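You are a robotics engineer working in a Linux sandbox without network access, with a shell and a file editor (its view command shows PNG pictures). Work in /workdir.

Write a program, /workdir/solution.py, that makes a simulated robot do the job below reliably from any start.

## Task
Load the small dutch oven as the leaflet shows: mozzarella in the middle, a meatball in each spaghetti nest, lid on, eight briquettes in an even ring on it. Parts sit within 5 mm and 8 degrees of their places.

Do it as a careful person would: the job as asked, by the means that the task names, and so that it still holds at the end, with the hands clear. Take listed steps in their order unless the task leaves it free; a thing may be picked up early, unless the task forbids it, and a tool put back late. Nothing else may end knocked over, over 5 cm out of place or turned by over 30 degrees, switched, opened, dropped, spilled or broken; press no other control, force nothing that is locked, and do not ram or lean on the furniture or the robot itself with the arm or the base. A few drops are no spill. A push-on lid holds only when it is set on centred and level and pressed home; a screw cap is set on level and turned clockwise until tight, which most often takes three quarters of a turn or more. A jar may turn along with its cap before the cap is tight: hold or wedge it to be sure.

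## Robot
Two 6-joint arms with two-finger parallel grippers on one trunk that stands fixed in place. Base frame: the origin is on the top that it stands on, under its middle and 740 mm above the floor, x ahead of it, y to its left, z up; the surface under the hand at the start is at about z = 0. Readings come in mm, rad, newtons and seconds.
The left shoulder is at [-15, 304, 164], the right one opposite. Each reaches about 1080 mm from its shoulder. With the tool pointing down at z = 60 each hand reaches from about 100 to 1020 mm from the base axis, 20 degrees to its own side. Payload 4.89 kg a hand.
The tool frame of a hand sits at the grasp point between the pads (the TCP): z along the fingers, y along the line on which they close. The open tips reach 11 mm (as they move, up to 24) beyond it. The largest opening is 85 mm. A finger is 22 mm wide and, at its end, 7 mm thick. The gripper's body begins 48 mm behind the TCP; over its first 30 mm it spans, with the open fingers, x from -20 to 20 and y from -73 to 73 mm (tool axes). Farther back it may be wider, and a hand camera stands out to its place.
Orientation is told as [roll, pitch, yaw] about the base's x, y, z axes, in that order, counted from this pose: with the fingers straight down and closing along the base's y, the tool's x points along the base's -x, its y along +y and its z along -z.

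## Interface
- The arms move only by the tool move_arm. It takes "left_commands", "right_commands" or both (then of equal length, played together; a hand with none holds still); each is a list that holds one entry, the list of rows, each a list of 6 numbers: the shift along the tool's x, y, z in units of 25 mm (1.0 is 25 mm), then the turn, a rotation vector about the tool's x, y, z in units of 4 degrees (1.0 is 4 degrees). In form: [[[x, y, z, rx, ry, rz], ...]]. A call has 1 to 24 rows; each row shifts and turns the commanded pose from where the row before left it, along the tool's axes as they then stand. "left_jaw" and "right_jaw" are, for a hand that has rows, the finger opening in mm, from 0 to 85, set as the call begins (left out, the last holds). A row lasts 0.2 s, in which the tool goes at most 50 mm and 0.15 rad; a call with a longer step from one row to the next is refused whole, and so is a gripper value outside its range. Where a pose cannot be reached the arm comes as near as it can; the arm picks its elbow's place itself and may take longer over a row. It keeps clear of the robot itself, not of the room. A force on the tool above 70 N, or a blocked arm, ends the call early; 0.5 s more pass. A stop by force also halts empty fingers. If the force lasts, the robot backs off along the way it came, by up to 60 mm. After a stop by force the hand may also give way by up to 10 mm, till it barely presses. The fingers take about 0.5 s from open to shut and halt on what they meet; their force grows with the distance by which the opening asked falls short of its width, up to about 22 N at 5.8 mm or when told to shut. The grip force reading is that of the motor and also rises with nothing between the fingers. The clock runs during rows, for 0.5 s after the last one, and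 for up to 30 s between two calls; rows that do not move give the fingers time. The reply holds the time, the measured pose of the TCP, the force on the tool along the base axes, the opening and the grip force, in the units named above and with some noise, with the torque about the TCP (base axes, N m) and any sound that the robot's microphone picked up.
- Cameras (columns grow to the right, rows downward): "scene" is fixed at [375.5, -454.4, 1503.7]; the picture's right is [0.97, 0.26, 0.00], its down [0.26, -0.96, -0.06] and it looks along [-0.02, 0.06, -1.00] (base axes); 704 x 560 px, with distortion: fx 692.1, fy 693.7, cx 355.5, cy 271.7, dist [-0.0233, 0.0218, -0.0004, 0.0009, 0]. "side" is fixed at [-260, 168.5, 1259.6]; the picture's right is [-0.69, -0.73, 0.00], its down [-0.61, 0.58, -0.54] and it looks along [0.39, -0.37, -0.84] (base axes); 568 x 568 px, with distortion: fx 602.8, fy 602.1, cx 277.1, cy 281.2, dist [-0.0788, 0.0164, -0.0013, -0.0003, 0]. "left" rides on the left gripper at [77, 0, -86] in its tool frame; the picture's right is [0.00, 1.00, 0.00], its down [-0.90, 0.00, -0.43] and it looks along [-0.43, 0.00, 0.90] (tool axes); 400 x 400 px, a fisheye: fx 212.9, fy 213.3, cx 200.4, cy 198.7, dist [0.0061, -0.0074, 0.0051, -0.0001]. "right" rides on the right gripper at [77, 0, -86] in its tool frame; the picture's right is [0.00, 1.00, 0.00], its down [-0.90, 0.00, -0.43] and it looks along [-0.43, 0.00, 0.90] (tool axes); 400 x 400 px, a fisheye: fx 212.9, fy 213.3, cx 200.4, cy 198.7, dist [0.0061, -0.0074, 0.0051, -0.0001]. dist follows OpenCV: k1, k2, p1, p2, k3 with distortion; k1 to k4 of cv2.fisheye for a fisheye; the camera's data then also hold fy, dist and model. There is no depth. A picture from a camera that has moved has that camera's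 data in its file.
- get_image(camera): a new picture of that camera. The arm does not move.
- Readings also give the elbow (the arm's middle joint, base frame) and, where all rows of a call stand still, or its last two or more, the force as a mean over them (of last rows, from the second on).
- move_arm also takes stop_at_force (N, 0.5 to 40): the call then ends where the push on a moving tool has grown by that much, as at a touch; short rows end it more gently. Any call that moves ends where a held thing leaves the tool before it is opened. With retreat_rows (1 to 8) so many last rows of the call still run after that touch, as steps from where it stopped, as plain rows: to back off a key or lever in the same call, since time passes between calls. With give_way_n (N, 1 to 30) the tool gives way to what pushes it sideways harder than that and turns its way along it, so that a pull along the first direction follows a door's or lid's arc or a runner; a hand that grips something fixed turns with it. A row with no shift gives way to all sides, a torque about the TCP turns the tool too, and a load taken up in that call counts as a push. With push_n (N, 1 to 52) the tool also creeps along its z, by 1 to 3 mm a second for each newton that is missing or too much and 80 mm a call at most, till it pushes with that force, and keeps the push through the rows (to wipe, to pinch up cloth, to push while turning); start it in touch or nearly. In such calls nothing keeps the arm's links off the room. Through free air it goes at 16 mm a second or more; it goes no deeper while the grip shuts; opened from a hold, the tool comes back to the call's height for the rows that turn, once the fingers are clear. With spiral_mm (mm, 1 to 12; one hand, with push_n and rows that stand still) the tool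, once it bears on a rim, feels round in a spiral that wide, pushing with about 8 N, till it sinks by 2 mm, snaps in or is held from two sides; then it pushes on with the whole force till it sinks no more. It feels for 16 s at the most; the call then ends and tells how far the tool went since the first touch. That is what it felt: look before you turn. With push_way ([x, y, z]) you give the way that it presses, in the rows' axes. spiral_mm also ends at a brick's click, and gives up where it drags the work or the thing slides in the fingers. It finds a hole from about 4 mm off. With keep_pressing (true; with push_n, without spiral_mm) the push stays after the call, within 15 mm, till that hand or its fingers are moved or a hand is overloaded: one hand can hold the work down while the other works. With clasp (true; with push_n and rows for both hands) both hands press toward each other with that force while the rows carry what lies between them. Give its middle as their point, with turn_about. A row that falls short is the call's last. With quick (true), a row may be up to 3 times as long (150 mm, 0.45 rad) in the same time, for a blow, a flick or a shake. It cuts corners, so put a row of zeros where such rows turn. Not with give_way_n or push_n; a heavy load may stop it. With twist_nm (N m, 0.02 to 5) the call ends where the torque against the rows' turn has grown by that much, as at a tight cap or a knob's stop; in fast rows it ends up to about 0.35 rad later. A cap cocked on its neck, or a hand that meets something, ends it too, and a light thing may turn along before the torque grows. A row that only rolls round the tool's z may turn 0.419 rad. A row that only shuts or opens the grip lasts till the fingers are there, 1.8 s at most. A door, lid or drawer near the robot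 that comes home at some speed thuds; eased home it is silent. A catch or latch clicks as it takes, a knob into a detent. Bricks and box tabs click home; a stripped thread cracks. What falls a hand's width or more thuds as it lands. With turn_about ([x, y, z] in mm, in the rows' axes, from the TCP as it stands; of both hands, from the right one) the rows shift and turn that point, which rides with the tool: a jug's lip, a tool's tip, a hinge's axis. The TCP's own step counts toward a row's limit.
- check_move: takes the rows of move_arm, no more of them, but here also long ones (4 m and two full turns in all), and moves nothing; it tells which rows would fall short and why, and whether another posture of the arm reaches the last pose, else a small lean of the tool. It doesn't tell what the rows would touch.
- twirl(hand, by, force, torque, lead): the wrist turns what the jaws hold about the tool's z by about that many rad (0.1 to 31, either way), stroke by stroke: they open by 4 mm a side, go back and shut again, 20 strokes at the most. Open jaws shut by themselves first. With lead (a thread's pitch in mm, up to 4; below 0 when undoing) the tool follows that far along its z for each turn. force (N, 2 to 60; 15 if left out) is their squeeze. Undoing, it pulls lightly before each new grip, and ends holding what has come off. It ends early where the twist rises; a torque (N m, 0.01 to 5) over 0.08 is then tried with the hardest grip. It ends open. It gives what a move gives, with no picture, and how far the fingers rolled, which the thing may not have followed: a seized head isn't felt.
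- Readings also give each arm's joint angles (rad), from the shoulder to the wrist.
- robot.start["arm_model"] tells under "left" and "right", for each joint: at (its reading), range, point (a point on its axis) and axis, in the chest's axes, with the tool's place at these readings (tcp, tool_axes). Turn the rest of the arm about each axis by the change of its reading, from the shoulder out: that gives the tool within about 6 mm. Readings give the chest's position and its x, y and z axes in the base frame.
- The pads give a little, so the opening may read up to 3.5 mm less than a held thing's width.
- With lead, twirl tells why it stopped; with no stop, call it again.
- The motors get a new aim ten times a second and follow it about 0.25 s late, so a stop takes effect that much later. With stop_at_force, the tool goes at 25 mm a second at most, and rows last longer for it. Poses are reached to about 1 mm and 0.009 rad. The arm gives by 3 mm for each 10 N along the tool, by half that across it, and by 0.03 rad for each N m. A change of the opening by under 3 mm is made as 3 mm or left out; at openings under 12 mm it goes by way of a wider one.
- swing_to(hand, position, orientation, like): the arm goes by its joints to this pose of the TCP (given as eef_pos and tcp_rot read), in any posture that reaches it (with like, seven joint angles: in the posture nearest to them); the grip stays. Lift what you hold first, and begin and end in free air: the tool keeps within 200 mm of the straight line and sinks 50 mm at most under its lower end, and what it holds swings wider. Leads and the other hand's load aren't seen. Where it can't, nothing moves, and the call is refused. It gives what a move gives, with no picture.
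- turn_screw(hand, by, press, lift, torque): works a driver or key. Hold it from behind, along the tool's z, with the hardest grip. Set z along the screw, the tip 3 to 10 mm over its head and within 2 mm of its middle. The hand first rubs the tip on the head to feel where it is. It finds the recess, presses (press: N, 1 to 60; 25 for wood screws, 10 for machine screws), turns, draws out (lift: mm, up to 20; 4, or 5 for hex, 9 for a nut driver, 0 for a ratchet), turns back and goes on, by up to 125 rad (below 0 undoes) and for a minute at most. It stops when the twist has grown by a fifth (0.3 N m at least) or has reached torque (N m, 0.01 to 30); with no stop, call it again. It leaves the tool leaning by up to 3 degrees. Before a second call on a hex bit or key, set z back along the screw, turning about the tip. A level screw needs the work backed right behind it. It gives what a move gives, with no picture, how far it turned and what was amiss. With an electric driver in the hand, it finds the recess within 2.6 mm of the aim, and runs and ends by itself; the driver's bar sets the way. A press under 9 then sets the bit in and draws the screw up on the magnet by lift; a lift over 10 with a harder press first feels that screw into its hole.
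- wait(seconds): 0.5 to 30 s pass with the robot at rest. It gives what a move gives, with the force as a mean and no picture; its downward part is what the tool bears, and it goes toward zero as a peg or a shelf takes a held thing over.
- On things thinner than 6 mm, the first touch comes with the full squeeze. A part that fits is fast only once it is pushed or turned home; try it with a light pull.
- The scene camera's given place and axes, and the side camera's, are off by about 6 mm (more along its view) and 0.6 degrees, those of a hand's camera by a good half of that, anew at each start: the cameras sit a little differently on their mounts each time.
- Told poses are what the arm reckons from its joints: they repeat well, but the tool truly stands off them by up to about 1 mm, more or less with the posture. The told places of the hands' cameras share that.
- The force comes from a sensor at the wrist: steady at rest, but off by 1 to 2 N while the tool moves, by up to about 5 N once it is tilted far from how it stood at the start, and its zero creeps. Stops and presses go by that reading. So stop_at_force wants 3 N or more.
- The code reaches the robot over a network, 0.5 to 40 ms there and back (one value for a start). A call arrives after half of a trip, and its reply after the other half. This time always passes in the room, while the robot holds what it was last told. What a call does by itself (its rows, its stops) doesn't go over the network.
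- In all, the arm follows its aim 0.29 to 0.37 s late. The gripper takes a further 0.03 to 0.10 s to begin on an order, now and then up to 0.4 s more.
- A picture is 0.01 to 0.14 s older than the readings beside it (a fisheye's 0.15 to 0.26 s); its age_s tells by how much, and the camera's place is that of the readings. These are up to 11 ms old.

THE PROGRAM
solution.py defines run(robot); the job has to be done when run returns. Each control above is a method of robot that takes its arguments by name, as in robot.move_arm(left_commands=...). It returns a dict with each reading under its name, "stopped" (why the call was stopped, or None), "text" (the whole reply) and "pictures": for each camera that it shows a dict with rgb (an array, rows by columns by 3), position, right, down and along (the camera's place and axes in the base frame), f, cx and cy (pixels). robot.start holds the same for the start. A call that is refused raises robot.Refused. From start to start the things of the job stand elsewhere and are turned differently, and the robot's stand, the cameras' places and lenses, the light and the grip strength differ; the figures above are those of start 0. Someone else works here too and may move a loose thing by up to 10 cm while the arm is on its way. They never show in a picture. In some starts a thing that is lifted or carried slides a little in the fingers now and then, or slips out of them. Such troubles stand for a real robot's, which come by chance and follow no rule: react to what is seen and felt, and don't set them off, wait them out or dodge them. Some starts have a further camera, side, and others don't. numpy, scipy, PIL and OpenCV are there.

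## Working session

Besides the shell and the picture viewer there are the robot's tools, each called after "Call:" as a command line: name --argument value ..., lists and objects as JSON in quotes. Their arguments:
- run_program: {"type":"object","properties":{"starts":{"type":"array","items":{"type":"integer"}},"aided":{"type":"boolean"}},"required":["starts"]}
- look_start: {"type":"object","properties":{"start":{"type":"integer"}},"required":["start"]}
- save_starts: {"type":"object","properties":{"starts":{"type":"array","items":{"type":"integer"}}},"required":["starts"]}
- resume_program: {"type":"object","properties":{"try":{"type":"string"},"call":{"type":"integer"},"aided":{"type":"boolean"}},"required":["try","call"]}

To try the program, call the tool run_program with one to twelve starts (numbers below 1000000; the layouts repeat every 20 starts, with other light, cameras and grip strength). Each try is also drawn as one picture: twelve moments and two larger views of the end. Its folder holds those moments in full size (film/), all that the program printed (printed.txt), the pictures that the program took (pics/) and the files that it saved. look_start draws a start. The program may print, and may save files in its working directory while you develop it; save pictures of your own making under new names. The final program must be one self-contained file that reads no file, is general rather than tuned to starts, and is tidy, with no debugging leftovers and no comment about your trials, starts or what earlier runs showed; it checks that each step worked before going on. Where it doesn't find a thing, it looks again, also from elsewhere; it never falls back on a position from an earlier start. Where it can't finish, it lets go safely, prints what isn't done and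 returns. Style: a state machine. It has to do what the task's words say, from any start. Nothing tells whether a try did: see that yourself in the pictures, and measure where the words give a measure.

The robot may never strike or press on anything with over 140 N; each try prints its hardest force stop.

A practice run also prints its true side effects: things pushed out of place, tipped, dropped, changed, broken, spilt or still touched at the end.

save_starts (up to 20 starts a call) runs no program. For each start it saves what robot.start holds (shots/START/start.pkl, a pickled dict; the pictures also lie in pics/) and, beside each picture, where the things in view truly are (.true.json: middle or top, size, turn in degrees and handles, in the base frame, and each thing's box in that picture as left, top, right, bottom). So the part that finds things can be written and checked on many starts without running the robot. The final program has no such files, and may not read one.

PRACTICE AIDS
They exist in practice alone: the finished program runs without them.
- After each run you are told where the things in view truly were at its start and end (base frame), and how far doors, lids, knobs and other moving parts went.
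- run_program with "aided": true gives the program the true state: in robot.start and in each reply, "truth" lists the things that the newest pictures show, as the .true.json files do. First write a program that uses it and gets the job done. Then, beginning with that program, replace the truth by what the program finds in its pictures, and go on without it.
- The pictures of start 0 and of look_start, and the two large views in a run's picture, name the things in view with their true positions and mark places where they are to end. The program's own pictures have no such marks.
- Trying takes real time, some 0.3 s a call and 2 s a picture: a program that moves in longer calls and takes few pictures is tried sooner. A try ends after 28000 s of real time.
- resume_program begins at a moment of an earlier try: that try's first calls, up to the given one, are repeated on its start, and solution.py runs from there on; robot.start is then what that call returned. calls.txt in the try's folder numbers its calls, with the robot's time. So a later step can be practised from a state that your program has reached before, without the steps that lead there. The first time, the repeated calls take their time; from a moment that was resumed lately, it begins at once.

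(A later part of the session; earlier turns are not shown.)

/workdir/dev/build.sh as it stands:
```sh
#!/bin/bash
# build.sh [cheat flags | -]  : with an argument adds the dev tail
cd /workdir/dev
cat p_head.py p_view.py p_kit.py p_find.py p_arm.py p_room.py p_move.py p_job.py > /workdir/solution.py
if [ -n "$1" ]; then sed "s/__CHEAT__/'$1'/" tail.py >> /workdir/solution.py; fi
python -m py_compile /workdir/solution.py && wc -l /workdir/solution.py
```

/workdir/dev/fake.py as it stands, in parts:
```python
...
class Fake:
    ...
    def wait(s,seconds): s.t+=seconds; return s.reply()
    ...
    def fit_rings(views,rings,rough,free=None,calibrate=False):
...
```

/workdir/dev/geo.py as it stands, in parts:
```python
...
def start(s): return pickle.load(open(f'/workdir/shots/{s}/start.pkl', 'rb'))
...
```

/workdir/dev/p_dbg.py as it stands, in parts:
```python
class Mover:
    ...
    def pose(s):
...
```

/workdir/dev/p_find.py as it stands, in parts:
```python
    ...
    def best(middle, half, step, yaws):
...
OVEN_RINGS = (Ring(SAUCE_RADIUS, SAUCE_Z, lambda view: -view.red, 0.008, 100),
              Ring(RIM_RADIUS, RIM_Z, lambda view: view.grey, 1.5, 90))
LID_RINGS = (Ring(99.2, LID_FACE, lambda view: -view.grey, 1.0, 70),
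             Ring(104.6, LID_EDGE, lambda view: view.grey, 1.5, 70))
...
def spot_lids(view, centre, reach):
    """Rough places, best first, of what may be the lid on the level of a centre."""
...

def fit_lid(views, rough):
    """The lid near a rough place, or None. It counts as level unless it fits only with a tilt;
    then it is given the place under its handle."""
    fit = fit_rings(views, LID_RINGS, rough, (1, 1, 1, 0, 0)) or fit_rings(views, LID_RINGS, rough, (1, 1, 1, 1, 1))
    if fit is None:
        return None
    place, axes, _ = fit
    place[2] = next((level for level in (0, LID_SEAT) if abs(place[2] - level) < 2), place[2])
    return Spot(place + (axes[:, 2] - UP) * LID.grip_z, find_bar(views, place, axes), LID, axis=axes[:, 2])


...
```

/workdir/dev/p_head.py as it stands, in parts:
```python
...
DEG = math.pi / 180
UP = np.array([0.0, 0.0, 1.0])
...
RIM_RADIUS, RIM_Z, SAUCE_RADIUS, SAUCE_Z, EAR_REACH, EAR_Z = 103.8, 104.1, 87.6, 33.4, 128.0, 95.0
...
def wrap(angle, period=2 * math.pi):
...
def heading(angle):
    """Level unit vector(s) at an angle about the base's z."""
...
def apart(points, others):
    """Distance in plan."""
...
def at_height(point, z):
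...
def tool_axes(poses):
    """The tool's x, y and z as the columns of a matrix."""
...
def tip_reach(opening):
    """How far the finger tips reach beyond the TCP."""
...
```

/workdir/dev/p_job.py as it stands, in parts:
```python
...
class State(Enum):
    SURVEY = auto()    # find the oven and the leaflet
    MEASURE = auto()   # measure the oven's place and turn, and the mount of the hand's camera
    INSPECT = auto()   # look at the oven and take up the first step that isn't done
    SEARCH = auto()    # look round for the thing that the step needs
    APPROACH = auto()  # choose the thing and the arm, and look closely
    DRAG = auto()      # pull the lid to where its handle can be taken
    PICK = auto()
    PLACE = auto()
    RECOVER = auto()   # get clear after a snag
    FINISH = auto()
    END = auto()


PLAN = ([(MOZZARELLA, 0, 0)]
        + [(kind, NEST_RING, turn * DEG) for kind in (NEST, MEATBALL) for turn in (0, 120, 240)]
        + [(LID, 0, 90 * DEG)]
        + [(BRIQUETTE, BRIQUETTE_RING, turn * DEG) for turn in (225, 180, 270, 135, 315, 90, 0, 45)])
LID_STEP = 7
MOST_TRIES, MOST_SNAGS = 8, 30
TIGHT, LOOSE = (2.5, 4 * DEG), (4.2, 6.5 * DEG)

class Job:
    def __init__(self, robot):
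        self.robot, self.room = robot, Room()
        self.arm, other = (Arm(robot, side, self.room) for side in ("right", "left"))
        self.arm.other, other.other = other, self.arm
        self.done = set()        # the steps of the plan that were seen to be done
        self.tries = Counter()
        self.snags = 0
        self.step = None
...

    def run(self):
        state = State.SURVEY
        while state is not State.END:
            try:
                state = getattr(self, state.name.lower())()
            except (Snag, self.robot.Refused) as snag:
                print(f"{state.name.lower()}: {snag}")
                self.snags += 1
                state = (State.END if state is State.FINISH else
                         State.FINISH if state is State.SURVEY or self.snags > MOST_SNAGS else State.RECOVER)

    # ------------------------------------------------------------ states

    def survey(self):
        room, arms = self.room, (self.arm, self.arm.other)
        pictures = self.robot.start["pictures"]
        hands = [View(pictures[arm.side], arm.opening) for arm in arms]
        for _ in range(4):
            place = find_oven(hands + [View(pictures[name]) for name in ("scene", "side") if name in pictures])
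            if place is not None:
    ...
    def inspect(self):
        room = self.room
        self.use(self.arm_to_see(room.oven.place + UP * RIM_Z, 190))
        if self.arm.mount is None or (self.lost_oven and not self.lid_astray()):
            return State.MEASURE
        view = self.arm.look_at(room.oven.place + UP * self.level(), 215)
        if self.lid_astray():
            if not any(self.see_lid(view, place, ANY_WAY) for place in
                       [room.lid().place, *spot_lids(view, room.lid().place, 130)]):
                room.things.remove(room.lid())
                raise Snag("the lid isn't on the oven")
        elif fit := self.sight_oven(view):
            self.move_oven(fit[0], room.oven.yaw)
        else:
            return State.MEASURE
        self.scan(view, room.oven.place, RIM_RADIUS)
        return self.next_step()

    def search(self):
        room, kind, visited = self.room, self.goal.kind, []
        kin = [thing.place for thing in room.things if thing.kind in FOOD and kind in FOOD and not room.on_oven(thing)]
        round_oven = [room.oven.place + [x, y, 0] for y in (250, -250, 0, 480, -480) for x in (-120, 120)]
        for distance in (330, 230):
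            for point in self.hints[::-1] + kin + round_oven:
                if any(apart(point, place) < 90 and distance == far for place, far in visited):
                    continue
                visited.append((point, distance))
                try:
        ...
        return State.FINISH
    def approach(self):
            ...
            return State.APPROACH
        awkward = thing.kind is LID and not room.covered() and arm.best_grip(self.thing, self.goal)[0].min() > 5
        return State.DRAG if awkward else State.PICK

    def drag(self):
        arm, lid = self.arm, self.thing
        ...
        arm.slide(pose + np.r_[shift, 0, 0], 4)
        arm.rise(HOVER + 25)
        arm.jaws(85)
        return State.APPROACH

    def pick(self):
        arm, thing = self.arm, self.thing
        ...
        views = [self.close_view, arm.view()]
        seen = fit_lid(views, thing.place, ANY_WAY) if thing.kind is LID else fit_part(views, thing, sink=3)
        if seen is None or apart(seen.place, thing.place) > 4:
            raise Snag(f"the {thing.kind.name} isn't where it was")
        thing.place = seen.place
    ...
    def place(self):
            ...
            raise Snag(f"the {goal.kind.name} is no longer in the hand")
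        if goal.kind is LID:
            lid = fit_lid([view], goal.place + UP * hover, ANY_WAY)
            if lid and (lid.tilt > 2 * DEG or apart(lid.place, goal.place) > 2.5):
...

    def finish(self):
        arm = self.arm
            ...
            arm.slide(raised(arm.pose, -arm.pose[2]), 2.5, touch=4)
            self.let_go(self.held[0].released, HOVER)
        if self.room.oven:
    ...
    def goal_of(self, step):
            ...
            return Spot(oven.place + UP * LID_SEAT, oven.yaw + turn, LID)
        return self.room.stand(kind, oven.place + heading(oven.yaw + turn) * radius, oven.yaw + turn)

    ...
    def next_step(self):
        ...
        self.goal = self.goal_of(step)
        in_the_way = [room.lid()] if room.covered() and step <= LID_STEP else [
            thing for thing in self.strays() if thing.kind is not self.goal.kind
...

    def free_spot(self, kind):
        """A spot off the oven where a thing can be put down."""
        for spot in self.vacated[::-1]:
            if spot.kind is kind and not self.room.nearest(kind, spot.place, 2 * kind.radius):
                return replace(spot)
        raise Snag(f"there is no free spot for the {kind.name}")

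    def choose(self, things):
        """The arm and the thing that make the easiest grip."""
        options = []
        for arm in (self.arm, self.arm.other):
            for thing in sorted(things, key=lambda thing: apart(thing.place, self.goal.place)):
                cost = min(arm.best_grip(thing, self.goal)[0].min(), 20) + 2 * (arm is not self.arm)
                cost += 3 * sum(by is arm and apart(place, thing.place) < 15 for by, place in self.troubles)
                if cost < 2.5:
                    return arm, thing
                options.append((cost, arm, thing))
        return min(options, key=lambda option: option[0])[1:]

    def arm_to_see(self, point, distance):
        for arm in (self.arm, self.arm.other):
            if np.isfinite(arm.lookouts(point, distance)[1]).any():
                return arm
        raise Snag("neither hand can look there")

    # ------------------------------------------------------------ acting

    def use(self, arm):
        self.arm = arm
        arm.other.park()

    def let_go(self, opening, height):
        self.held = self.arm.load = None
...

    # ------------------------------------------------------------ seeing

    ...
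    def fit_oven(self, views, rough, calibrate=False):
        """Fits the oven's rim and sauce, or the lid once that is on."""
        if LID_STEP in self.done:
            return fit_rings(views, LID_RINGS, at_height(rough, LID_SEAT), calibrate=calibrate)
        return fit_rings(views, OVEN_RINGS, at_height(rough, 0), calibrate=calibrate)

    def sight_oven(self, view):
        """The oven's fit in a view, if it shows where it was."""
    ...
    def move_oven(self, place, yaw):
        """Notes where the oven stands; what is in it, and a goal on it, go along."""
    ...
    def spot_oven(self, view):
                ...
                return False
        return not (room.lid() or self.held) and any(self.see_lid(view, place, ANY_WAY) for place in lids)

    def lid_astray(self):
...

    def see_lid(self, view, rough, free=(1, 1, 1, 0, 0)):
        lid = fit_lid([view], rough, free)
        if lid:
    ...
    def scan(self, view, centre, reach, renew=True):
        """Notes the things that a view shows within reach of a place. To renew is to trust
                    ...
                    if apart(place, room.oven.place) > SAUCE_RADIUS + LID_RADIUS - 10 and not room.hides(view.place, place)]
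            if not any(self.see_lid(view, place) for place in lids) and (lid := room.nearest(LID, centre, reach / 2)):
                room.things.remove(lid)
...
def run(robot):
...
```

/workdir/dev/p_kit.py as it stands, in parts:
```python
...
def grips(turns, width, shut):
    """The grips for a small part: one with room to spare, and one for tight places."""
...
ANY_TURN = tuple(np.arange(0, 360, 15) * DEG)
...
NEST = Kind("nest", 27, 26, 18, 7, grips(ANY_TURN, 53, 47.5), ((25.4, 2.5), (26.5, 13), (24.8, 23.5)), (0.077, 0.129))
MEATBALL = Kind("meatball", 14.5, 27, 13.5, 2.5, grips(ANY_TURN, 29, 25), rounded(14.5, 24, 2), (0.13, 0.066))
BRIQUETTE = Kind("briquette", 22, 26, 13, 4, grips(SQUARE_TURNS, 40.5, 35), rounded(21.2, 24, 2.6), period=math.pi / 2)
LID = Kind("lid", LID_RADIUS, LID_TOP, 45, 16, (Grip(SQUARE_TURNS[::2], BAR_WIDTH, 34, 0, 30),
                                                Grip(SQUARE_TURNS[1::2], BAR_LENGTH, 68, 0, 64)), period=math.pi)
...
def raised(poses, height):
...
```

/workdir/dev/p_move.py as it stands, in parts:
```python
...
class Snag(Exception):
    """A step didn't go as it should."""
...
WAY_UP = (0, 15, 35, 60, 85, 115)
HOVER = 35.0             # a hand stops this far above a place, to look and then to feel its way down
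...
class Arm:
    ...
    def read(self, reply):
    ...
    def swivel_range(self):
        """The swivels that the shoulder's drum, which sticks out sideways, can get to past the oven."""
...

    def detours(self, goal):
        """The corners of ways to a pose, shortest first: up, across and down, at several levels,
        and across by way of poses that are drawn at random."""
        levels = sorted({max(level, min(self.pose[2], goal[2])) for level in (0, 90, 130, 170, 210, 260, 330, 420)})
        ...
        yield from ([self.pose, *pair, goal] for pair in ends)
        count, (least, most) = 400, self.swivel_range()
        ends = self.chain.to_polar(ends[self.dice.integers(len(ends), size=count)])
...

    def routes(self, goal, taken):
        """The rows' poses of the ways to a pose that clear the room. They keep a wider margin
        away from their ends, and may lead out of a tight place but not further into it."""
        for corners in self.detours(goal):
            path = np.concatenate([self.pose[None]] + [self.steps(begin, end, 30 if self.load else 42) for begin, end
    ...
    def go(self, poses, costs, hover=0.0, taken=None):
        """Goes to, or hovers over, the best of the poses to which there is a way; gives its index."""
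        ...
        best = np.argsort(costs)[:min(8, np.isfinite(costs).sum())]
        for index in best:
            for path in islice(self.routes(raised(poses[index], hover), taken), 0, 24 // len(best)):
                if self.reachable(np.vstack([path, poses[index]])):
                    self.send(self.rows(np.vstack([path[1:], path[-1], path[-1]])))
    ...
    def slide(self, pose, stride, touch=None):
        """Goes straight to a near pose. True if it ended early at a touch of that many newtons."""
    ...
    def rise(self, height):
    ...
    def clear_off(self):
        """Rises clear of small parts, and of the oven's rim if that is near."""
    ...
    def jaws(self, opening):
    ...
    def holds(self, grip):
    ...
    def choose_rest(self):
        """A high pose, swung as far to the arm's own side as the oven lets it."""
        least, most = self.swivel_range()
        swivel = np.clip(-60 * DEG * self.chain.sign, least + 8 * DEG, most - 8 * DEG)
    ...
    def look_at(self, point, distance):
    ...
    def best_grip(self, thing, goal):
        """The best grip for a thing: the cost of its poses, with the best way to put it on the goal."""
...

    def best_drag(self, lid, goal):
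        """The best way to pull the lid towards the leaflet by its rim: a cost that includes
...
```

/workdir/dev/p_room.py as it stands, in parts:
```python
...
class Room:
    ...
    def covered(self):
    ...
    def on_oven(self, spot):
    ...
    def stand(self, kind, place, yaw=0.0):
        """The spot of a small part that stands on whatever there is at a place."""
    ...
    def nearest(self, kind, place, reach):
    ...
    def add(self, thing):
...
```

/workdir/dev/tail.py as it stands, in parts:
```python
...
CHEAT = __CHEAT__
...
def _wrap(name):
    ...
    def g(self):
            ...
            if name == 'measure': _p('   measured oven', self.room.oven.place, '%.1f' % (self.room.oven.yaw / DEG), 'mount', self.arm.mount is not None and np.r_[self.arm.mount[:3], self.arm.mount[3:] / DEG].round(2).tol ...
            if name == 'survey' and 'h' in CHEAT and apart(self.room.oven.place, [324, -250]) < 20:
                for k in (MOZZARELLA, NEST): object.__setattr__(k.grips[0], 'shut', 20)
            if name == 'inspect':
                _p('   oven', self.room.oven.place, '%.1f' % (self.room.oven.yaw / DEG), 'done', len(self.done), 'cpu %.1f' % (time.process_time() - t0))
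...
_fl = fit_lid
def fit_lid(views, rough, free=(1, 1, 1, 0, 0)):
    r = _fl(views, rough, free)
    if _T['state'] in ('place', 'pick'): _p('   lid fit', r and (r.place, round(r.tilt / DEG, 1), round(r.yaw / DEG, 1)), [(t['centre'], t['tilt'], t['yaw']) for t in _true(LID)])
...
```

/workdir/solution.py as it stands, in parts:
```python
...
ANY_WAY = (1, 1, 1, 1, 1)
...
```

```bash
cd /workdir/dev && cat > ed.py <<'E'
def sub(f,*pairs):
    s=open(f).read()
    for a,b in zip(pairs[::2],pairs[1::2]):
        assert s.count(a)==1,(f,a,s.count(a)); s=s.replace(a,b)
    open(f,'w').write(s)
def between(f,a,b):
    s=open(f).read(); i=s.index(a); return s[i:s.index(b,i)]
E
python - <<'E'
from ed import *
sub('p_move.py','''    def detours(self, goal):
        """The corners of ways to a pose, shortest first: up, across and down, at several levels,
        and across by way of poses that are drawn at random."""''','''    def detours(self, goal, count):
        """The corners of ways to a pose, shortest first: up, across and down at several levels,
        then a number of ways across through poses that are drawn at random."""''',
'count, (least, most) = 400, self.swivel_range()','least, most = self.swivel_range()',
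'def routes(self, goal, taken):','def routes(self, goal, taken, count):','in self.detours(goal):','in self.detours(goal, count):',
'''        for index in best:
            for path in islice(self.routes(raised(poses[index], hover), taken), 0, 24 // len(best)):
''','''        for index, count in [(index, 0) for index in best] + [(index, 400) for index in best[:3]]:
            for path in islice(self.routes(raised(poses[index], hover), taken, count), 12 if count else 2):
''','''    def best_drag(''','''    def sweeps(self, nest, grip):
        """Pairs of poses, a quarter turn apart, that hold a nest by its middle, with their costs."""
        poses = np.zeros((len(ANY_TURN), 3, 7, 5))
        poses[..., 3] = np.array(ANY_TURN)[:, None, None]
        poses[..., 4] = (np.array([[45], [55], [65]]) - np.linspace(0, 90, 7)) * DEG
        poses[..., :3] = nest.middle + 1.5 * UP - tool_axes(poses)[..., 2] * (tip_reach(grip.width) - 3)
        ends = poses[:, :, ::6]
        return ends.reshape(-1, 2, 5), np.maximum(self.cost(ends, grip.opened, WAY_UP, nest).max(2),
                                                  self.cost(poses, grip.released, (10, 30), nest).max(2)).ravel()

    def best_drag(''')
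J='p_job.py'
sub(J,'''    PICK = auto()
''','''    TURN = auto()      # roll a nest that lies upside down back on to its foot
    PICK = auto()
''',between(J,'MOST_TRIES, MOST','class Job'),'''MOST_TRIES, MOST_SNAGS, MOST_STATES = 9, 30, 400
TIGHT, LOOSE = (3.0, 6 * DEG), (4.5, 7.5 * DEG)  # how far off a part may seem, at first and later
AWKWARD = 5                                      # the cost of a grip above which the lid is dragged first


''',between(J,'    def run(self):','    # ------------------------------------------------------------ states'),'''    def run(self):
        state, count = State.SURVEY, 0
        while state is not State.END:
            count += 1
            if count > MOST_STATES or self.snags > MOST_SNAGS:
                state = State.FINISH
            try:
                state = getattr(self, state.name.lower())()
            except (Snag, self.robot.Refused) as snag:
                print(f"{state.name.lower()}: {snag}")
                self.snags += 1
                state = {State.SURVEY: State.FINISH, State.FINISH: State.END}.get(state, State.RECOVER)

''',between(J,'        if self.lid_astray():\n            if not any','    def search'),'''        if self.lid_astray():
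            if not any(self.see_lid(view, place) for place in [room.lid().place, *spot_lids(view, room.lid().place, 130)]):
                room.things.remove(room.lid())
                raise Snag("the lid isn't on the oven")
        elif fit := self.sight_oven(view):
            self.move_oven(fit[0], room.oven.yaw)
        else:
            return State.MEASURE
        self.scan(view, room.oven.place, RIM_RADIUS)
        checked = {LID_STEP, None}
        while (step := self.open_step()) not in checked and self.tries[step]:
            checked.add(step)
            goal = self.goal_of(step)
            self.scan(self.arm.look_at(goal.middle, 175), goal.place, 45)
        return self.take_up(step)

''',between(J,'        awkward = thing.kind is LID','    def drag'),'''        if self.thing.overturned and room.on_oven(self.thing):
            self.goal = self.free_spot(NEST)
        elif self.thing.overturned:
            return State.TURN
        elif thing.kind is LID and not room.covered() and arm.best_grip(self.thing, self.goal)[0].min() > AWKWARD:
            return State.DRAG
        return State.PICK

''','''        arm.rise(HOVER + 25)
        arm.jaws(85)
        return State.APPROACH

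''','''        arm.clear_off()
        arm.jaws(85)
        return State.APPROACH

    def turn(self):
        arm, nest, grip = self.arm, self.thing, NEST.grips[0]
        self.tries[self.step] += 1
        self.troubles.append((arm, nest.place))
        sweeps, costs = arm.sweeps(nest, grip)
        arm.jaws(grip.opened)
        first, last = sweeps[arm.go(sweeps[:, 0], costs, HOVER, nest)]
        on_edge = NEST.radius - NEST.height / 2
        for before, after in ((0, on_edge), (on_edge, 0)):
            if arm.slide(raised(first, before), 2.5, touch=6):
                raise Snag("the fingers met something on their way to the nest")
            arm.jaws(grip.shut)
            if not arm.holds(grip):
                raise Snag("the fingers missed the nest")
            arm.slide(raised(first, 30), 5)
            arm.slide(raised(last, 30), 5)
            arm.slide(raised(last, after - 1), 1.5, touch=4)
            arm.jaws(grip.released)
        self.let_go(grip.opened)
        return State.APPROACH

''','fit_lid(views, thing.place, ANY_WAY) if','fit_lid(views, thing.place) if',
'''        if seen is None or apart(seen.place, thing.place) > 4:
''','''        if seen is None or apart(seen.place, thing.place) > (10 if seen.tilt and thing.kind is LID else 4):
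''',between(J,'        if goal.kind is LID:\n            lid = fit_lid','    def finish'),'''        if self.room.on_oven(goal):
            if goal.kind is LID:
                lid = fit_lid([view], goal.place + UP * hover)
                if self.tries[self.step] < 4 and not (lid and apart(lid.place, goal.place) < 5.5 and lid.tilt < 5 * DEG):
                    raise Snag("the lid has shifted in the fingers")
            elif not (self.sure or self.sight_oven(view)):
                return State.MEASURE
        if not arm.slide(raised(pose, 12), 5, touch=6):
            arm.slide(raised(pose, -3 if goal.kind is LID else -0.5), 1, touch=9 if goal.kind is LID else 3.5)
        if arm.pose[2] - pose[2] > 12 and self.room.on_oven(goal):
            raise Snag(f"the {goal.kind.name} met something above its place")
        self.let_go(grip.released)
        self.room.add(replace(goal))
        return State.INSPECT

    def recover(self):
        arm = self.arm
        arm.read(self.robot.wait(seconds=0.5))
        if arm.load and arm.holds(self.held[0]):
            arm.clear_off()
            self.goal = self.free_spot(arm.load)
            return State.PLACE
        lost, place = self.held, at_height(arm.pose, 0)
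        if lost or arm.opening < 80:
            self.let_go(min(arm.opening + 5, 85))
        if lost:
            self.hints.append(place)
            self.scan(arm.look_at(place, 330), place, 330)
        return State.INSPECT

''','self.let_go(self.held[0].released, HOVER)','self.let_go(self.held[0].released)',
between(J,'        return self.room.stand(kind, oven.place + heading','        in_the_way = '),'''        middle = (oven.place + self.room.lid().place) / 2 if kind is BRIQUETTE and self.room.covered() else oven.place
        return self.room.stand(kind, middle + heading(oven.yaw + turn) * radius, oven.yaw + turn)

    def thing_on(self, step):
        """The thing that sits as a step wants it, if there is one."""
        goal = self.goal_of(step)
        settled = step in self.done or self.tries[step] > 2 or goal.kind in (MEATBALL, LID)
        reach, turn = LOOSE if settled else TIGHT
        thing = self.room.nearest(goal.kind, goal.place, reach)
        if (thing and abs(thing.place[2] - goal.place[2]) < 2 and thing.tilt < turn
                and not (goal.kind.period and abs(wrap(thing.yaw - goal.yaw, goal.kind.period)) > turn)):
            return thing
        return None

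    def open_step(self):
        """Notes which steps are done, and gives the first that isn't."""
        hidden = self.done & set(range(LID_STEP)) if self.room.covered() else set()
        self.done = hidden | {step for step in range(len(PLAN)) if self.thing_on(step)}
        return min(set(range(len(PLAN))) - self.done, default=None)

    def take_up(self, step):
        """Sets the goal: the step's own, or a free spot for what is in its way."""
        room, self.step = self.room, step
        if step is None or self.tries[step] >= MOST_TRIES:
            return State.FINISH
        self.goal = self.goal_of(step)
''',between(J,'    def free_spot','    def arm_to_see'),'''    def free_spot(self, kind):
        """A spot off the oven where a thing can be put down."""
        for spot in self.vacated:
            if spot.kind is kind and all(apart(spot.place, thing.place) > kind.radius + thing.kind.radius
                                         for thing in self.room.things if not self.room.on_oven(thing)):
                return replace(spot, axis=UP)
        raise Snag(f"there is no free spot for the {kind.name}")

    def effort(self, arm, thing):
        """The cost of an arm's best way to deal with a thing."""
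        if thing.overturned and not self.room.on_oven(thing):
            return arm.sweeps(thing, NEST.grips[0])[1].min() + 3
        cost = arm.best_grip(thing, self.goal)[0].min()
        if thing.kind is LID and cost > AWKWARD and not self.room.covered():
            return min(cost, arm.best_drag(thing, self.goal)[0])
        return cost

    def choose(self, things):
        """The arm and the thing that make the easiest grip."""
        options = []
        for arm in (self.arm, self.arm.other):
            for thing in sorted(things, key=lambda thing: apart(thing.place, self.goal.place)):
                cost = min(self.effort(arm, thing), 30) + 2 * (arm is not self.arm)
                cost += 3 * sum(by is arm and apart(place, thing.place) < 15 for by, place in self.troubles)
                if cost < 2.5:
                    return arm, thing
                options.append((cost, arm, thing))
        return min(options, key=lambda option: option[0])[1:]

''',between(J,'    def let_go','    # ------------------------------------------------------------ seeing'),'''    def let_go(self, opening):
        self.held = self.arm.load = None
        self.arm.jaws(opening)
        self.arm.clear_off()
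        self.arm.jaws(85)

''',between(J,'        if LID_STEP in self.done:\n            return fit_rings','    def sight_oven'),'''        if LID_STEP not in self.done:
            return fit_rings(views, OVEN_RINGS, at_height(rough, 0), calibrate=calibrate)
        seat = self.room.lid().place - self.room.oven.place
        fit = fit_rings(views, LID_RINGS, at_height(rough, 0) + seat, calibrate=calibrate)
        return fit and (fit[0] - seat, *fit[1:])

''','self.see_lid(view, place, ANY_WAY) for place in lids','self.see_lid(view, place) for place in lids',
'def see_lid(self, view, rough, free=(1, 1, 1, 0, 0)):\n        lid = fit_lid([view], rough, free)','def see_lid(self, view, rough):\n        lid = fit_lid([view], rough)')
sub('tail.py','def fit_lid(views, rough, free=(1, 1, 1, 0, 0)):\n    r = _fl(views, rough, free)','def fit_lid(views, rough):\n    r = _fl(views, rough)',
between('tail.py',"            if name == 'survey' and 'h'","            if name == 'inspect'"),'''            if name == 'survey' and 'n' in CHEAT:
                ask = {0: 48, 1: 46.5, 2: 45, 3: 42}[int(round(-self.room.oven.place[1] / 50)) % 4]; print('nest ask', ask)
                for g in NEST.grips: object.__setattr__(g, 'shut', ask)
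''')
E
export OMP_NUM_THREADS=1 OPENBLAS_NUM_THREADS=1; (timeout 560 python fake.py -t 0.2 0 1 2 3 4 5 6 7 8 9 > o1.txt 2>&1 & timeout 560 python fake.py -t 0.2 17 10 11 12 13 14 15 16 18 19 > o2.txt 2>&1; wait); cat o1.txt o2.txt | sed -E 's/[0-9]+x p[a-z]+: the held thing left the tool\|?//g' | cut -c1-260
```

```text
0 OK  t=717 calls=321 pics=95 states=96 cpu=34 ev 6 1x pick: the fingers missed the briquette
1 OK  t=637 calls=267 pics=80 states=80 cpu=24 ev 2 1x pick: the nest isn't where it was|
2 OK  t=712 calls=302 pics=91 states=90 cpu=31 ev 5 
3 OK  t=695 calls=311 pics=92 states=92 cpu=35 ev 6 
4 OK  t=763 calls=327 pics=99 states=96 cpu=30 ev 6 1x pick: the fingers missed the briquette|
5 OK  t=769 calls=327 pics=99 states=95 cpu=49 ev 4 1x place: there is no free way for the right arm
6 BAD 6 t=532 calls=204 pics=79 states=56 cpu=34 ev 5 1x No meatball is to be found.|1x Not done: 1 x meatball, 1 x lid, 8 x briquette
7 OK  t=860 calls=371 pics=116 states=111 cpu=49 ev 9 1x pick: the briquette isn't where it was
8 OK  t=646 calls=272 pics=81 states=80 cpu=28 ev 3 
9 BAD 5 t=538 calls=216 pics=70 states=75 cpu=27 ev 4 1x pick: the fingers missed the meatball|4x pick: there is no free way for the right arm|4x pick: there is no free way for the left arm|1x Not done: 2 x meatball, 1 x lid, 8 x briquette
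17 OK  t=663 calls=284 pics=85 states=84 cpu=36 ev 3 
10 BAD 5 t=507 calls=210 pics=69 states=74 cpu=23 ev 3 4x pick: there is no free way for the left arm|4x pick: there is no free way for the right arm|1x Not done: 2 x meatball, 1 x lid, 8 x briquette
11 OK  t=749 calls=333 pics=97 states=97 cpu=41 ev 5 
12 OK  t=666 calls=287 pics=86 states=86 cpu=26 ev 4 
13 OK  t=684 calls=295 pics=91 states=88 cpu=26 ev 6 
14 OK  t=705 calls=291 pics=85 states=85 cpu=24 ev 3 
15 OK  t=767 calls=331 pics=102 states=97 cpu=34 ev 8 1x pick: the nest isn't where it was|1x pick: the fingers missed the briquette
16 OK  t=725 calls=304 pics=92 states=89 cpu=30 ev 6 
18 OK  t=657 calls=277 pics=85 states=83 cpu=26 ev 3 
19 OK  t=782 calls=351 pics=107 states=107 cpu=48 ev 9 1x pick: the fingers missed the briquette
```

```bash
cd /workdir/dev && python - <<'E'
from ed import *
sub('tail.py',"int(round(-self.room.oven.place[1] / 50)) % 4","int(round(self.robot.start['pictures']['scene']['f'] * 10)) % 4")
E
./build.sh n
```

```text
1597 /workdir/solution.py
```

Call:
run_program --starts '[22,23,24,26,27,28,30,31,32,34,35,36]' --aided true

```text
start 22: the program ran to its end; ended at 331 s after 199 calls; force stops 0; side effects: none; picture: runs/013_start22/film.png
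truly, at the start (base frame, mm): small oven lid middle [259.0, -828.0, 26.0], turned 150.0 degrees; mozzarella piece middle [225.0, -105.0, 15.0], turned 74.0 degrees; spaghetti nest middle [290.0, -132.0, 17.0], turned -106.0 degrees; frozen meatball middle [208.0, -163.0, 18.0], turned -106.0 degrees; spaghetti nest middle [268.0, -211.0, 17.0], turned -36.0 degrees; frozen meatball middle [192.0, -221.0, 18.0], turned -6.0 degrees; spaghetti nest middle [246.0, -290.0, 17.0], turned 34.0 degrees; frozen meatball middle [176.0, -279.0, 18.0], turned 94.0 degrees; quick-light briquette middle [439.0, -105.0, 17.0], turned -96.0 degrees; quick-light briquette middle [431.0, -173.0, 17.0], turned -92.0 degrees; quick-light briquette middle [422.0, -240.0, 17.0], turned -99.0 degrees; quick-light briquette middle [413.0, -307.0, 17.0], turned -102.0 degrees; quick-light briquette middle [507.0, -114.0, 17.0], turned -104.0 degrees; quick-light briquette middle [498.0, -181.0, 17.0], turned -103.0 degrees; quick-light briquette middle [489.0, -249.0, 17.0], turned -98.0 degrees; quick-light briquette middle [481.0, -316.0, 17.0], turned -104.0 degrees
truly, at the end (base frame, mm): small oven lid middle [259.0, -828.0, 26.0], turned 150.0 degrees; mozzarella piece middle [326.0, -501.0, 44.0], turned 15.0 degrees; spaghetti nest middle [290.0, -132.0, 17.0], turned -106.0 degrees; frozen meatball middle [208.0, -163.0, 18.0], turned -106.0 degrees; spaghetti nest middle [268.0, -211.0, 17.0], turned -36.0 degrees; frozen meatball middle [192.0, -221.0, 18.0], turned -6.0 degrees; spaghetti nest middle [378.0, -500.0, 46.0], turned -13.0 degrees; frozen meatball middle [177.0, -279.0, 18.0], turned 94.0 degrees; quick-light briquette middle [439.0, -105.0, 17.0], turned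 -96.0 degrees; quick-light briquette middle [431.0, -173.0, 17.0], turned -92.0 degrees; quick-light briquette middle [422.0, -240.0, 17.0], turned -99.0 degrees; quick-light briquette middle [413.0, -307.0, 17.0], turned -102.0 degrees; quick-light briquette middle [507.0, -114.0, 17.0], turned -104.0 degrees; quick-light briquette middle [498.0, -181.0, 17.0], turned -103.0 degrees; quick-light briquette middle [489.0, -249.0, 17.0], turned -98.0 degrees; quick-light briquette middle [481.0, -316.0, 17.0], turned -104.0 degrees
nest ask 46.5
inspect: there is no free spot for the briquette
inspect: there is no free spot for the briquette
inspect: there is no free spot for the briquette
inspect: there is no free spot for the briquette
inspect: there is no free spot for the briquette
inspect: there is no free spot for the briquette
inspect: there is no free spot for the briquette
inspect: there is no free spot for the briquette
inspect: there is no free spot for the briquette
inspect: there is no free spot for the briquette
inspect: there is no free spot for the briquette
inspect: there is no free spot for the briquette
inspect: there is no free spot for the briquette
inspect: there is no free spot for the briquette
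inspect: there is no free spot for the briquette
inspect: there is no free spot for the briquette
inspect: there is no free spot for the briquette
inspect: there is no free spot for the briquette
inspect: there is no free spot for the briquette
inspect: there is no free spot for the briquette
inspect: there is no free spot for the briquette
inspect: there is no free spot for the briquette
inspect: there is no free spot for the briquette
inspect: there is no free spot for the briquette
inspect: there is no free spot for the briquette
inspect: there is no free spot for the briquette
inspect: there is no free spot for the briquette
inspect: there is no free spot for the briquette
inspect: there is no free spot for the briquette
inspect: there is no free spot for the briquette
inspect: there is no free spot for the briquette
Not done: 2 x nest, 3 x meatball, 1 x lid, 8 x briquette
time 331 calls 199 pics 43 cpu 24 snags 31 retries {}

start 23: the program ran to its end; ended at 1107 s after 697 calls; force stops 0; side effects: none; picture: runs/013_start23/film.png
truly, at the start (base frame, mm): small oven lid middle [257.0, -683.0, 26.0], turned 159.0 degrees; mozzarella piece middle [177.0, -33.0, 15.0], turned 100.0 degrees; spaghetti nest middle [247.0, -29.0, 17.0], turned -80.0 degrees; frozen meatball middle [187.0, -92.0, 18.0], turned -80.0 degrees; spaghetti nest middle [261.0, -110.0, 17.0], turned -10.0 degrees; frozen meatball middle [197.0, -152.0, 18.0], turned 20.0 degrees; spaghetti nest middle [275.0, -191.0, 17.0], turned 60.0 degrees; frozen meatball middle [208.0, -211.0, 18.0], turned 120.0 degrees; quick-light briquette middle [399.0, -5.0, 17.0], turned -85.0 degrees; quick-light briquette middle [404.0, -73.0, 17.0], turned -81.0 degrees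; quick-light briquette middle [409.0, -140.0, 17.0], turned -88.0 degrees; quick-light briquette middle [414.0, -208.0, 17.0], turned -90.0 degrees; quick-light briquette middle [467.0, 0.0, 17.0], turned -92.0 degrees; quick-light briquette middle [472.0, -68.0, 17.0], turned -92.0 degrees; quick-light briquette middle [477.0, -135.0, 17.0], turned -87.0 degrees; quick-light briquette middle [482.0, -203.0, 17.0], turned -92.0 degrees
truly, at the end (base frame, mm): small oven lid middle [325.0, -402.0, 124.0], turned 89.0 degrees; mozzarella piece middle [324.0, -401.0, 44.0], turned 130.0 degrees; spaghetti nest middle [299.0, -445.0, 46.0], turned 145.0 degrees; frozen meatball middle [298.0, -444.0, 58.0], turned -128.0 degrees; spaghetti nest middle [299.0, -355.0, 46.0], turned -11.0 degrees; frozen meatball middle [299.0, -353.0, 58.0], turned -11.0 degrees; spaghetti nest middle [377.0, -401.0, 46.0], turned -62.0 degrees; frozen meatball middle [377.0, -402.0, 58.0], turned 68.0 degrees; quick-light briquette middle [399.0, -5.0, 17.0], turned -85.0 degrees; quick-light briquette middle [274.0, -351.0, 123.0], turned -135.0 degrees; quick-light briquette middle [253.0, -399.0, 123.0], turned 0.0 degrees; quick-light briquette middle [275.0, -453.0, 123.0], turned -44.0 degrees; quick-light briquette middle [467.0, 0.0, 17.0], turned -92.0 degrees; quick-light briquette middle [472.0, -68.0, 17.0], turned -92.0 degrees; quick-light briquette middle [414.0, -210.0, 17.0], turned 89.0 degrees; quick-light briquette middle [329.0, -470.0, 123.0], turned -104.0 degrees
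nest ask 48
pick: the briquette isn't where it was
pick: the briquette isn't where it was
pick: the briquette isn't where it was
pick: the briquette isn't where it was
place: the briquette met something above its place
pick: there is no free way for the left arm
pick: there is no free way for the left arm
pick: the briquette isn't where it was
pick: there is no free way for the left arm
approach: there is no free way for the left arm
Not done: 5 x briquette
time 1107 calls 697 pics 140 cpu 91 snags 10 retries {8: 8, 10: 9, 11: 2}

start 24: the program ran to its end; ended at 772 s after 467 calls; force stops 0; side effects: none; picture: runs/013_start24/film.png
truly, at the start (base frame, mm): small oven lid middle [316.0, -404.0, 26.0], turned -39.0 degrees; mozzarella piece middle [138.0, 273.0, 15.0], turned 114.0 degrees; spaghetti nest middle [205.0, 294.0, 17.0], turned -66.0 degrees; frozen meatball middle [162.0, 218.0, 18.0], turned -66.0 degrees; spaghetti nest middle [238.0, 219.0, 17.0], turned 4.0 degrees; frozen meatball middle [187.0, 163.0, 18.0], turned 34.0 degrees; spaghetti nest middle [272.0, 144.0, 17.0], turned 74.0 degrees; frozen meatball middle [211.0, 108.0, 18.0], turned 134.0 degrees; quick-light briquette middle [438.0, 321.0, 17.0], turned -91.0 degrees; quick-light briquette middle [436.0, 253.0, 17.0], turned -87.0 degrees; quick-light briquette middle [434.0, 185.0, 17.0], turned -94.0 degrees; quick-light briquette middle [431.0, 117.0, 17.0], turned -97.0 degrees; quick-light briquette middle [506.0, 318.0, 17.0], turned -99.0 degrees; quick-light briquette middle [504.0, 250.0, 17.0], turned -98.0 degrees; quick-light briquette middle [502.0, 182.0, 17.0], turned -93.0 degrees; quick-light briquette middle [499.0, 114.0, 17.0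], turned -99.0 degrees
truly, at the end (base frame, mm): small oven lid middle [327.0, -101.0, 124.0], turned 90.0 degrees; mozzarella piece middle [326.0, -98.0, 44.0], turned 114.0 degrees; spaghetti nest middle [299.0, -147.0, 46.0], turned 23.0 degrees; frozen meatball middle [299.0, -145.0, 58.0], turned -48.0 degrees; spaghetti nest middle [300.0, -53.0, 46.0], turned -11.0 degrees; frozen meatball middle [300.0, -55.0, 58.0], turned 21.0 degrees; spaghetti nest middle [378.0, -100.0, 46.0], turned 118.0 degrees; frozen meatball middle [378.0, -99.0, 58.0], turned 134.0 degrees; quick-light briquette middle [398.0, -100.0, 123.0], turned -90.0 degrees; quick-light briquette middle [377.0, -150.0, 123.0], turned 45.0 degrees; quick-light briquette middle [328.0, -171.0, 123.0], turned 180.0 degrees; quick-light briquette middle [278.0, -150.0, 123.0], turned 135.0 degrees; quick-light briquette middle [378.0, -50.0, 123.0], turned -45.0 degrees; quick-light briquette middle [327.0, -29.0, 123.0], turned 90.0 degrees; quick-light briquette middle [276.0, -50.0, 123.0], turned 45.0 degrees; quick-light briquette middle [256.0, -101.0, 123.0], turned 0.0 degrees
nest ask 46.5
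measure: the oven isn't where it was
place: the briquette is no longer in the hand
The oven is loaded.
time 772 calls 467 pics 91 cpu 60 snags 2 retries {14: 2}

start 26: the program ran to its end; ended at 789 s after 453 calls; force stops 0; side effects: none; picture: runs/013_start26/film.png
truly, at the start (base frame, mm): small oven lid middle [236.0, -814.0, 26.0], turned 116.0 degrees; mozzarella piece middle [167.0, -115.0, 15.0], turned 106.0 degrees; spaghetti nest middle [237.0, -104.0, 17.0], turned -74.0 degrees; frozen meatball middle [184.0, -173.0, 18.0], turned -74.0 degrees; spaghetti nest middle [259.0, -183.0, 17.0], turned -4.0 degrees; frozen meatball middle [200.0, -231.0, 18.0], turned 26.0 degrees; spaghetti nest middle [281.0, -262.0, 17.0], turned 66.0 degrees; frozen meatball middle [216.0, -288.0, 18.0], turned 126.0 degrees; quick-light briquette middle [418.0, -85.0, 17.0], turned -89.0 degrees; quick-light briquette middle [418.0, -153.0, 17.0], turned -85.0 degrees; quick-light briquette middle [418.0, -221.0, 17.0], turned -92.0 degrees; quick-light briquette middle [417.0, -289.0, 17.0], turned -95.0 degrees; quick-light briquette middle [486.0, -85.0, 17.0], turned -97.0 degrees; quick-light briquette middle [486.0, -153.0, 17.0], turned -96.0 degrees; quick-light briquette middle [486.0, -221.0, 17.0], turned -91.0 degrees; quick-light briquette middle [485.0, -289.0, 17.0], turned -97.0 degrees
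truly, at the end (base frame, mm): small oven lid middle [327.0, -501.0, 124.0], turned 90.0 degrees; mozzarella piece middle [326.0, -502.0, 44.0], turned 15.0 degrees; spaghetti nest middle [300.0, -546.0, 46.0], turned 16.0 degrees; frozen meatball middle [378.0, -502.0, 58.0], turned -149.0 degrees; spaghetti nest middle [300.0, -456.0, 46.0], turned -51.0 degrees; frozen meatball middle [300.0, -457.0, 58.0], turned -34.0 degrees; spaghetti nest middle [379.0, -501.0, 46.0], turned 22.0 degrees; frozen meatball middle [298.0, -548.0, 59.0], turned 36.0 degrees; quick-light briquette middle [398.0, -501.0, 123.0], turned -90.0 degrees; quick-light briquette middle [255.0, -503.0, 123.0], turned 91.0 degrees; quick-light briquette middle [378.0, -553.0, 123.0], turned 135.0 degrees; quick-light briquette middle [279.0, -550.0, 123.0], turned 136.0 degrees; quick-light briquette middle [326.0, -433.0, 123.0], turned 90.0 degrees; quick-light briquette middle [276.0, -452.0, 123.0], turned 44.0 degrees; quick-light briquette middle [377.0, -451.0, 123.0], turned 44.0 degrees; quick-light briquette middle [325.0, -573.0, 123.0], turned -180.0 degrees
nest ask 48
place: stopped in row 15 (right hand): the held thing left the tool; the commanded pose is now the measured one
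pick: the briquette isn't where it was
The oven is loaded.
time 789 calls 453 pics 86 cpu 49 snags 2 retries {13: 3}

start 27: the program ran to its end; ended at 663 s after 398 calls; force stops 0; side effects: none; picture: runs/013_start27/film.png
truly, at the start (base frame, mm): small oven lid middle [261.0, -602.0, 26.0], turned 69.0 degrees; mozzarella piece middle [202.0, 62.0, 15.0], turned 105.0 degrees; spaghetti nest middle [272.0, 73.0, 17.0], turned -75.0 degrees; frozen meatball middle [217.0, 4.0, 18.0], turned -75.0 degrees; spaghetti nest middle [293.0, -7.0, 17.0], turned -5.0 degrees; frozen meatball middle [233.0, -54.0, 18.0], turned 25.0 degrees; spaghetti nest middle [314.0, -86.0, 17.0], turned 65.0 degrees; frozen meatball middle [248.0, -112.0, 18.0], turned 125.0 degrees; quick-light briquette middle [440.0, 92.0, 17.0], turned -76.0 degrees; quick-light briquette middle [455.0, 26.0, 17.0], turned -72.0 degrees; quick-light briquette middle [470.0, -40.0, 17.0], turned -79.0 degrees; quick-light briquette middle [485.0, -107.0, 17.0], turned -82.0 degrees; quick-light briquette middle [507.0, 107.0, 17.0], turned -84.0 degrees; quick-light briquette middle [522.0, 41.0, 17.0], turned -83.0 degrees; quick-light briquette middle [536.0, -25.0, 17.0], turned -78.0 degrees; quick-light briquette middle [551.0, -92.0, 17.0], turned -84.0 degrees
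truly, at the end (base frame, mm): small oven lid middle [326.0, -300.0, 124.0], turned 90.0 degrees; mozzarella piece middle [326.0, -300.0, 44.0], turned 121.0 degrees; spaghetti nest middle [299.0, -346.0, 46.0], turned 45.0 degrees; frozen meatball middle [299.0, -345.0, 58.0], turned -122.0 degrees; spaghetti nest middle [298.0, -254.0, 46.0], turned 9.0 degrees; frozen meatball middle [299.0, -256.0, 58.0], turned -21.0 degrees; spaghetti nest middle [378.0, -300.0, 46.0], turned -55.0 degrees; frozen meatball middle [378.0, -300.0, 58.0], turned 74.0 degrees; quick-light briquette middle [397.0, -301.0, 123.0], turned -89.0 degrees; quick-light briquette middle [276.0, -249.0, 123.0], turned 46.0 degrees; quick-light briquette middle [254.0, -301.0, 123.0], turned 90.0 degrees; quick-light briquette middle [274.0, -351.0, 123.0], turned 45.0 degrees; quick-light briquette middle [377.0, -251.0, 123.0], turned -135.0 degrees; quick-light briquette middle [327.0, -229.0, 123.0], turned -180.0 degrees; quick-light briquette middle [375.0, -351.0, 123.0], turned -134.0 degrees; quick-light briquette middle [324.0, -371.0, 123.0], turned -90.0 degrees
nest ask 48
The oven is loaded.
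time 663 calls 398 pics 72 cpu 43 snags 0 retries {}

start 28: the program ran to its end; ended at 334 s after 209 calls; force stops 0; side effects: none; picture: runs/013_start28/film.png
truly, at the start (base frame, mm): small oven lid middle [219.0, -809.0, 26.0], turned 97.0 degrees; mozzarella piece middle [231.0, -93.0, 15.0], turned 88.0 degrees; spaghetti nest middle [301.0, -104.0, 17.0], turned -92.0 degrees; frozen meatball middle [229.0, -153.0, 18.0], turned -92.0 degrees; spaghetti nest middle [298.0, -186.0, 17.0], turned -22.0 degrees; frozen meatball middle [227.0, -213.0, 18.0], turned 8.0 degrees; spaghetti nest middle [294.0, -268.0, 17.0], turned 48.0 degrees; frozen meatball middle [224.0, -273.0, 18.0], turned 108.0 degrees; quick-light briquette middle [496.0, -118.0, 17.0], turned -88.0 degrees; quick-light briquette middle [497.0, -186.0, 17.0], turned -84.0 degrees; quick-light briquette middle [498.0, -254.0, 17.0], turned -91.0 degrees; quick-light briquette middle [499.0, -322.0, 17.0], turned -94.0 degrees; quick-light briquette middle [564.0, -117.0, 17.0], turned -96.0 degrees; quick-light briquette middle [565.0, -185.0, 17.0], turned -95.0 degrees; quick-light briquette middle [566.0, -253.0, 17.0], turned -90.0 degrees; quick-light briquette middle [567.0, -321.0, 17.0], turned -96.0 degrees
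truly, at the end (base frame, mm): small oven lid middle [219.0, -809.0, 26.0], turned 97.0 degrees; mozzarella piece middle [231.0, -93.0, 15.0], turned 88.0 degrees; spaghetti nest middle [301.0, -104.0, 17.0], turned -92.0 degrees; frozen meatball middle [229.0, -153.0, 18.0], turned -92.0 degrees; spaghetti nest middle [298.0, -186.0, 17.0], turned -22.0 degrees; frozen meatball middle [227.0, -213.0, 18.0], turned 8.0 degrees; spaghetti nest middle [294.0, -268.0, 17.0], turned 48.0 degrees; frozen meatball middle [224.0, -273.0, 18.0], turned 108.0 degrees; quick-light briquette middle [496.0, -118.0, 17.0], turned -88.0 degrees; quick-light briquette middle [497.0, -186.0, 17.0], turned -84.0 degrees; quick-light briquette middle [498.0, -254.0, 17.0], turned -91.0 degrees; quick-light briquette middle [499.0, -322.0, 17.0], turned -94.0 degrees; quick-light briquette middle [564.0, -117.0, 17.0], turned -96.0 degrees; quick-light briquette middle [565.0, -185.0, 17.0], turned -95.0 degrees; quick-light briquette middle [566.0, -253.0, 17.0], turned -90.0 degrees; quick-light briquette middle [567.0, -321.0, 17.0], turned -96.0 degrees
nest ask 48
measure: the oven isn't where it was
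measure: the oven isn't where it was
measure: the oven isn't where it was
measure: the oven isn't where it was
measure: the oven isn't where it was
measure: the oven isn't where it was
measure: the oven isn't where it was
measure: the oven isn't where it was
measure: the oven isn't where it was
measure: the oven isn't where it was
measure: the oven isn't where it was
measure: the oven isn't where it was
measure: the oven isn't where it was
measure: the oven isn't where it was
measure: the oven isn't where it was
measure: the oven isn't where it was
measure: the oven isn't where it was
measure: the oven isn't where it was
measure: the oven isn't where it was
measure: the oven isn't where it was
measure: the oven isn't where it was
measure: the oven isn't where it was
measure: the oven isn't where it was
measure: the oven isn't where it was
measure: the oven isn't where it was
measure: the oven isn't where it was
measure: the oven isn't where it was
measure: the oven isn't where it was
measure: the oven isn't where it was
measure: the oven isn't where it was
measure: the oven isn't where it was
Not done: 1 x mozzarella, 3 x nest, 3 x meatball, 1 x lid, 8 x briquette
time 334 calls 209 pics 52 cpu 19 snags 31 retries {}

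start 30: the program ran to its end; ended at 353 s after 221 calls; force stops 0; side effects: none; picture: runs/013_start30/film.png
truly, at the start (base frame, mm): small oven lid middle [337.0, -318.0, 26.0], turned -71.0 degrees; mozzarella piece middle [233.0, 396.0, 15.0], turned 79.0 degrees; spaghetti nest middle [300.0, 375.0, 17.0], turned -101.0 degrees; frozen meatball middle [221.0, 338.0, 18.0], turned -101.0 degrees; spaghetti nest middle [284.0, 294.0, 17.0], turned -31.0 degrees; frozen meatball middle [209.0, 279.0, 18.0], turned -1.0 degrees; spaghetti nest middle [268.0, 214.0, 17.0], turned 39.0 degrees; frozen meatball middle [198.0, 220.0, 18.0], turned 99.0 degrees; quick-light briquette middle [407.0, 405.0, 17.0], turned -81.0 degrees; quick-light briquette middle [416.0, 338.0, 17.0], turned -77.0 degrees; quick-light briquette middle [426.0, 270.0, 17.0], turned -84.0 degrees; quick-light briquette middle [435.0, 203.0, 17.0], turned -87.0 degrees; quick-light briquette middle [474.0, 414.0, 17.0], turned -89.0 degrees; quick-light briquette middle [484.0, 347.0, 17.0], turned -88.0 degrees; quick-light briquette middle [493.0, 280.0, 17.0], turned -83.0 degrees; quick-light briquette middle [503.0, 212.0, 17.0], turned -89.0 degrees
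truly, at the end (base frame, mm): small oven lid middle [337.0, -318.0, 26.0], turned -71.0 degrees; mozzarella piece middle [233.0, 396.0, 15.0], turned 79.0 degrees; spaghetti nest middle [300.0, 375.0, 17.0], turned -101.0 degrees; frozen meatball middle [221.0, 338.0, 18.0], turned -101.0 degrees; spaghetti nest middle [284.0, 294.0, 17.0], turned -31.0 degrees; frozen meatball middle [209.0, 279.0, 18.0], turned -1.0 degrees; spaghetti nest middle [268.0, 214.0, 17.0], turned 39.0 degrees; frozen meatball middle [198.0, 220.0, 18.0], turned 99.0 degrees; quick-light briquette middle [407.0, 405.0, 17.0], turned -81.0 degrees; quick-light briquette middle [416.0, 338.0, 17.0], turned -77.0 degrees; quick-light briquette middle [426.0, 270.0, 17.0], turned -84.0 degrees; quick-light briquette middle [435.0, 203.0, 17.0], turned -87.0 degrees; quick-light briquette middle [474.0, 414.0, 17.0], turned -89.0 degrees; quick-light briquette middle [484.0, 347.0, 17.0], turned -88.0 degrees; quick-light briquette middle [493.0, 280.0, 17.0], turned -83.0 degrees; quick-light briquette middle [503.0, 212.0, 17.0], turned -89.0 degrees
nest ask 45
measure: the oven isn't where it was
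measure: the oven isn't where it was
measure: the oven isn't where it was
measure: the oven isn't where it was
measure: the oven isn't where it was
measure: the oven isn't where it was
measure: the oven isn't where it was
measure: the oven isn't where it was
measure: the oven isn't where it was
measure: the oven isn't where it was
measure: the oven isn't where it was
measure: the oven isn't where it was
measure: the oven isn't where it was
measure: the oven isn't where it was
measure: the oven isn't where it was
measure: the oven isn't where it was
measure: the oven isn't where it was
measure: the oven isn't where it was
measure: the oven isn't where it was
measure: the oven isn't where it was
measure: the oven isn't where it was
measure: the oven isn't where it was
measure: the oven isn't where it was
measure: the oven isn't where it was
measure: the oven isn't where it was
measure: the oven isn't where it was
measure: the oven isn't where it was
measure: the oven isn't where it was
measure: the oven isn't where it was
measure: the oven isn't where it was
measure: the oven isn't where it was
Not done: 1 x mozzarella, 3 x nest, 3 x meatball, 1 x lid, 8 x briquette
time 353 calls 221 pics 56 cpu 17 snags 31 retries {}

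start 31: the program ran to its end; ended at 1016 s after 579 calls; force stops 0; side effects: none; picture: runs/013_start31/film.png
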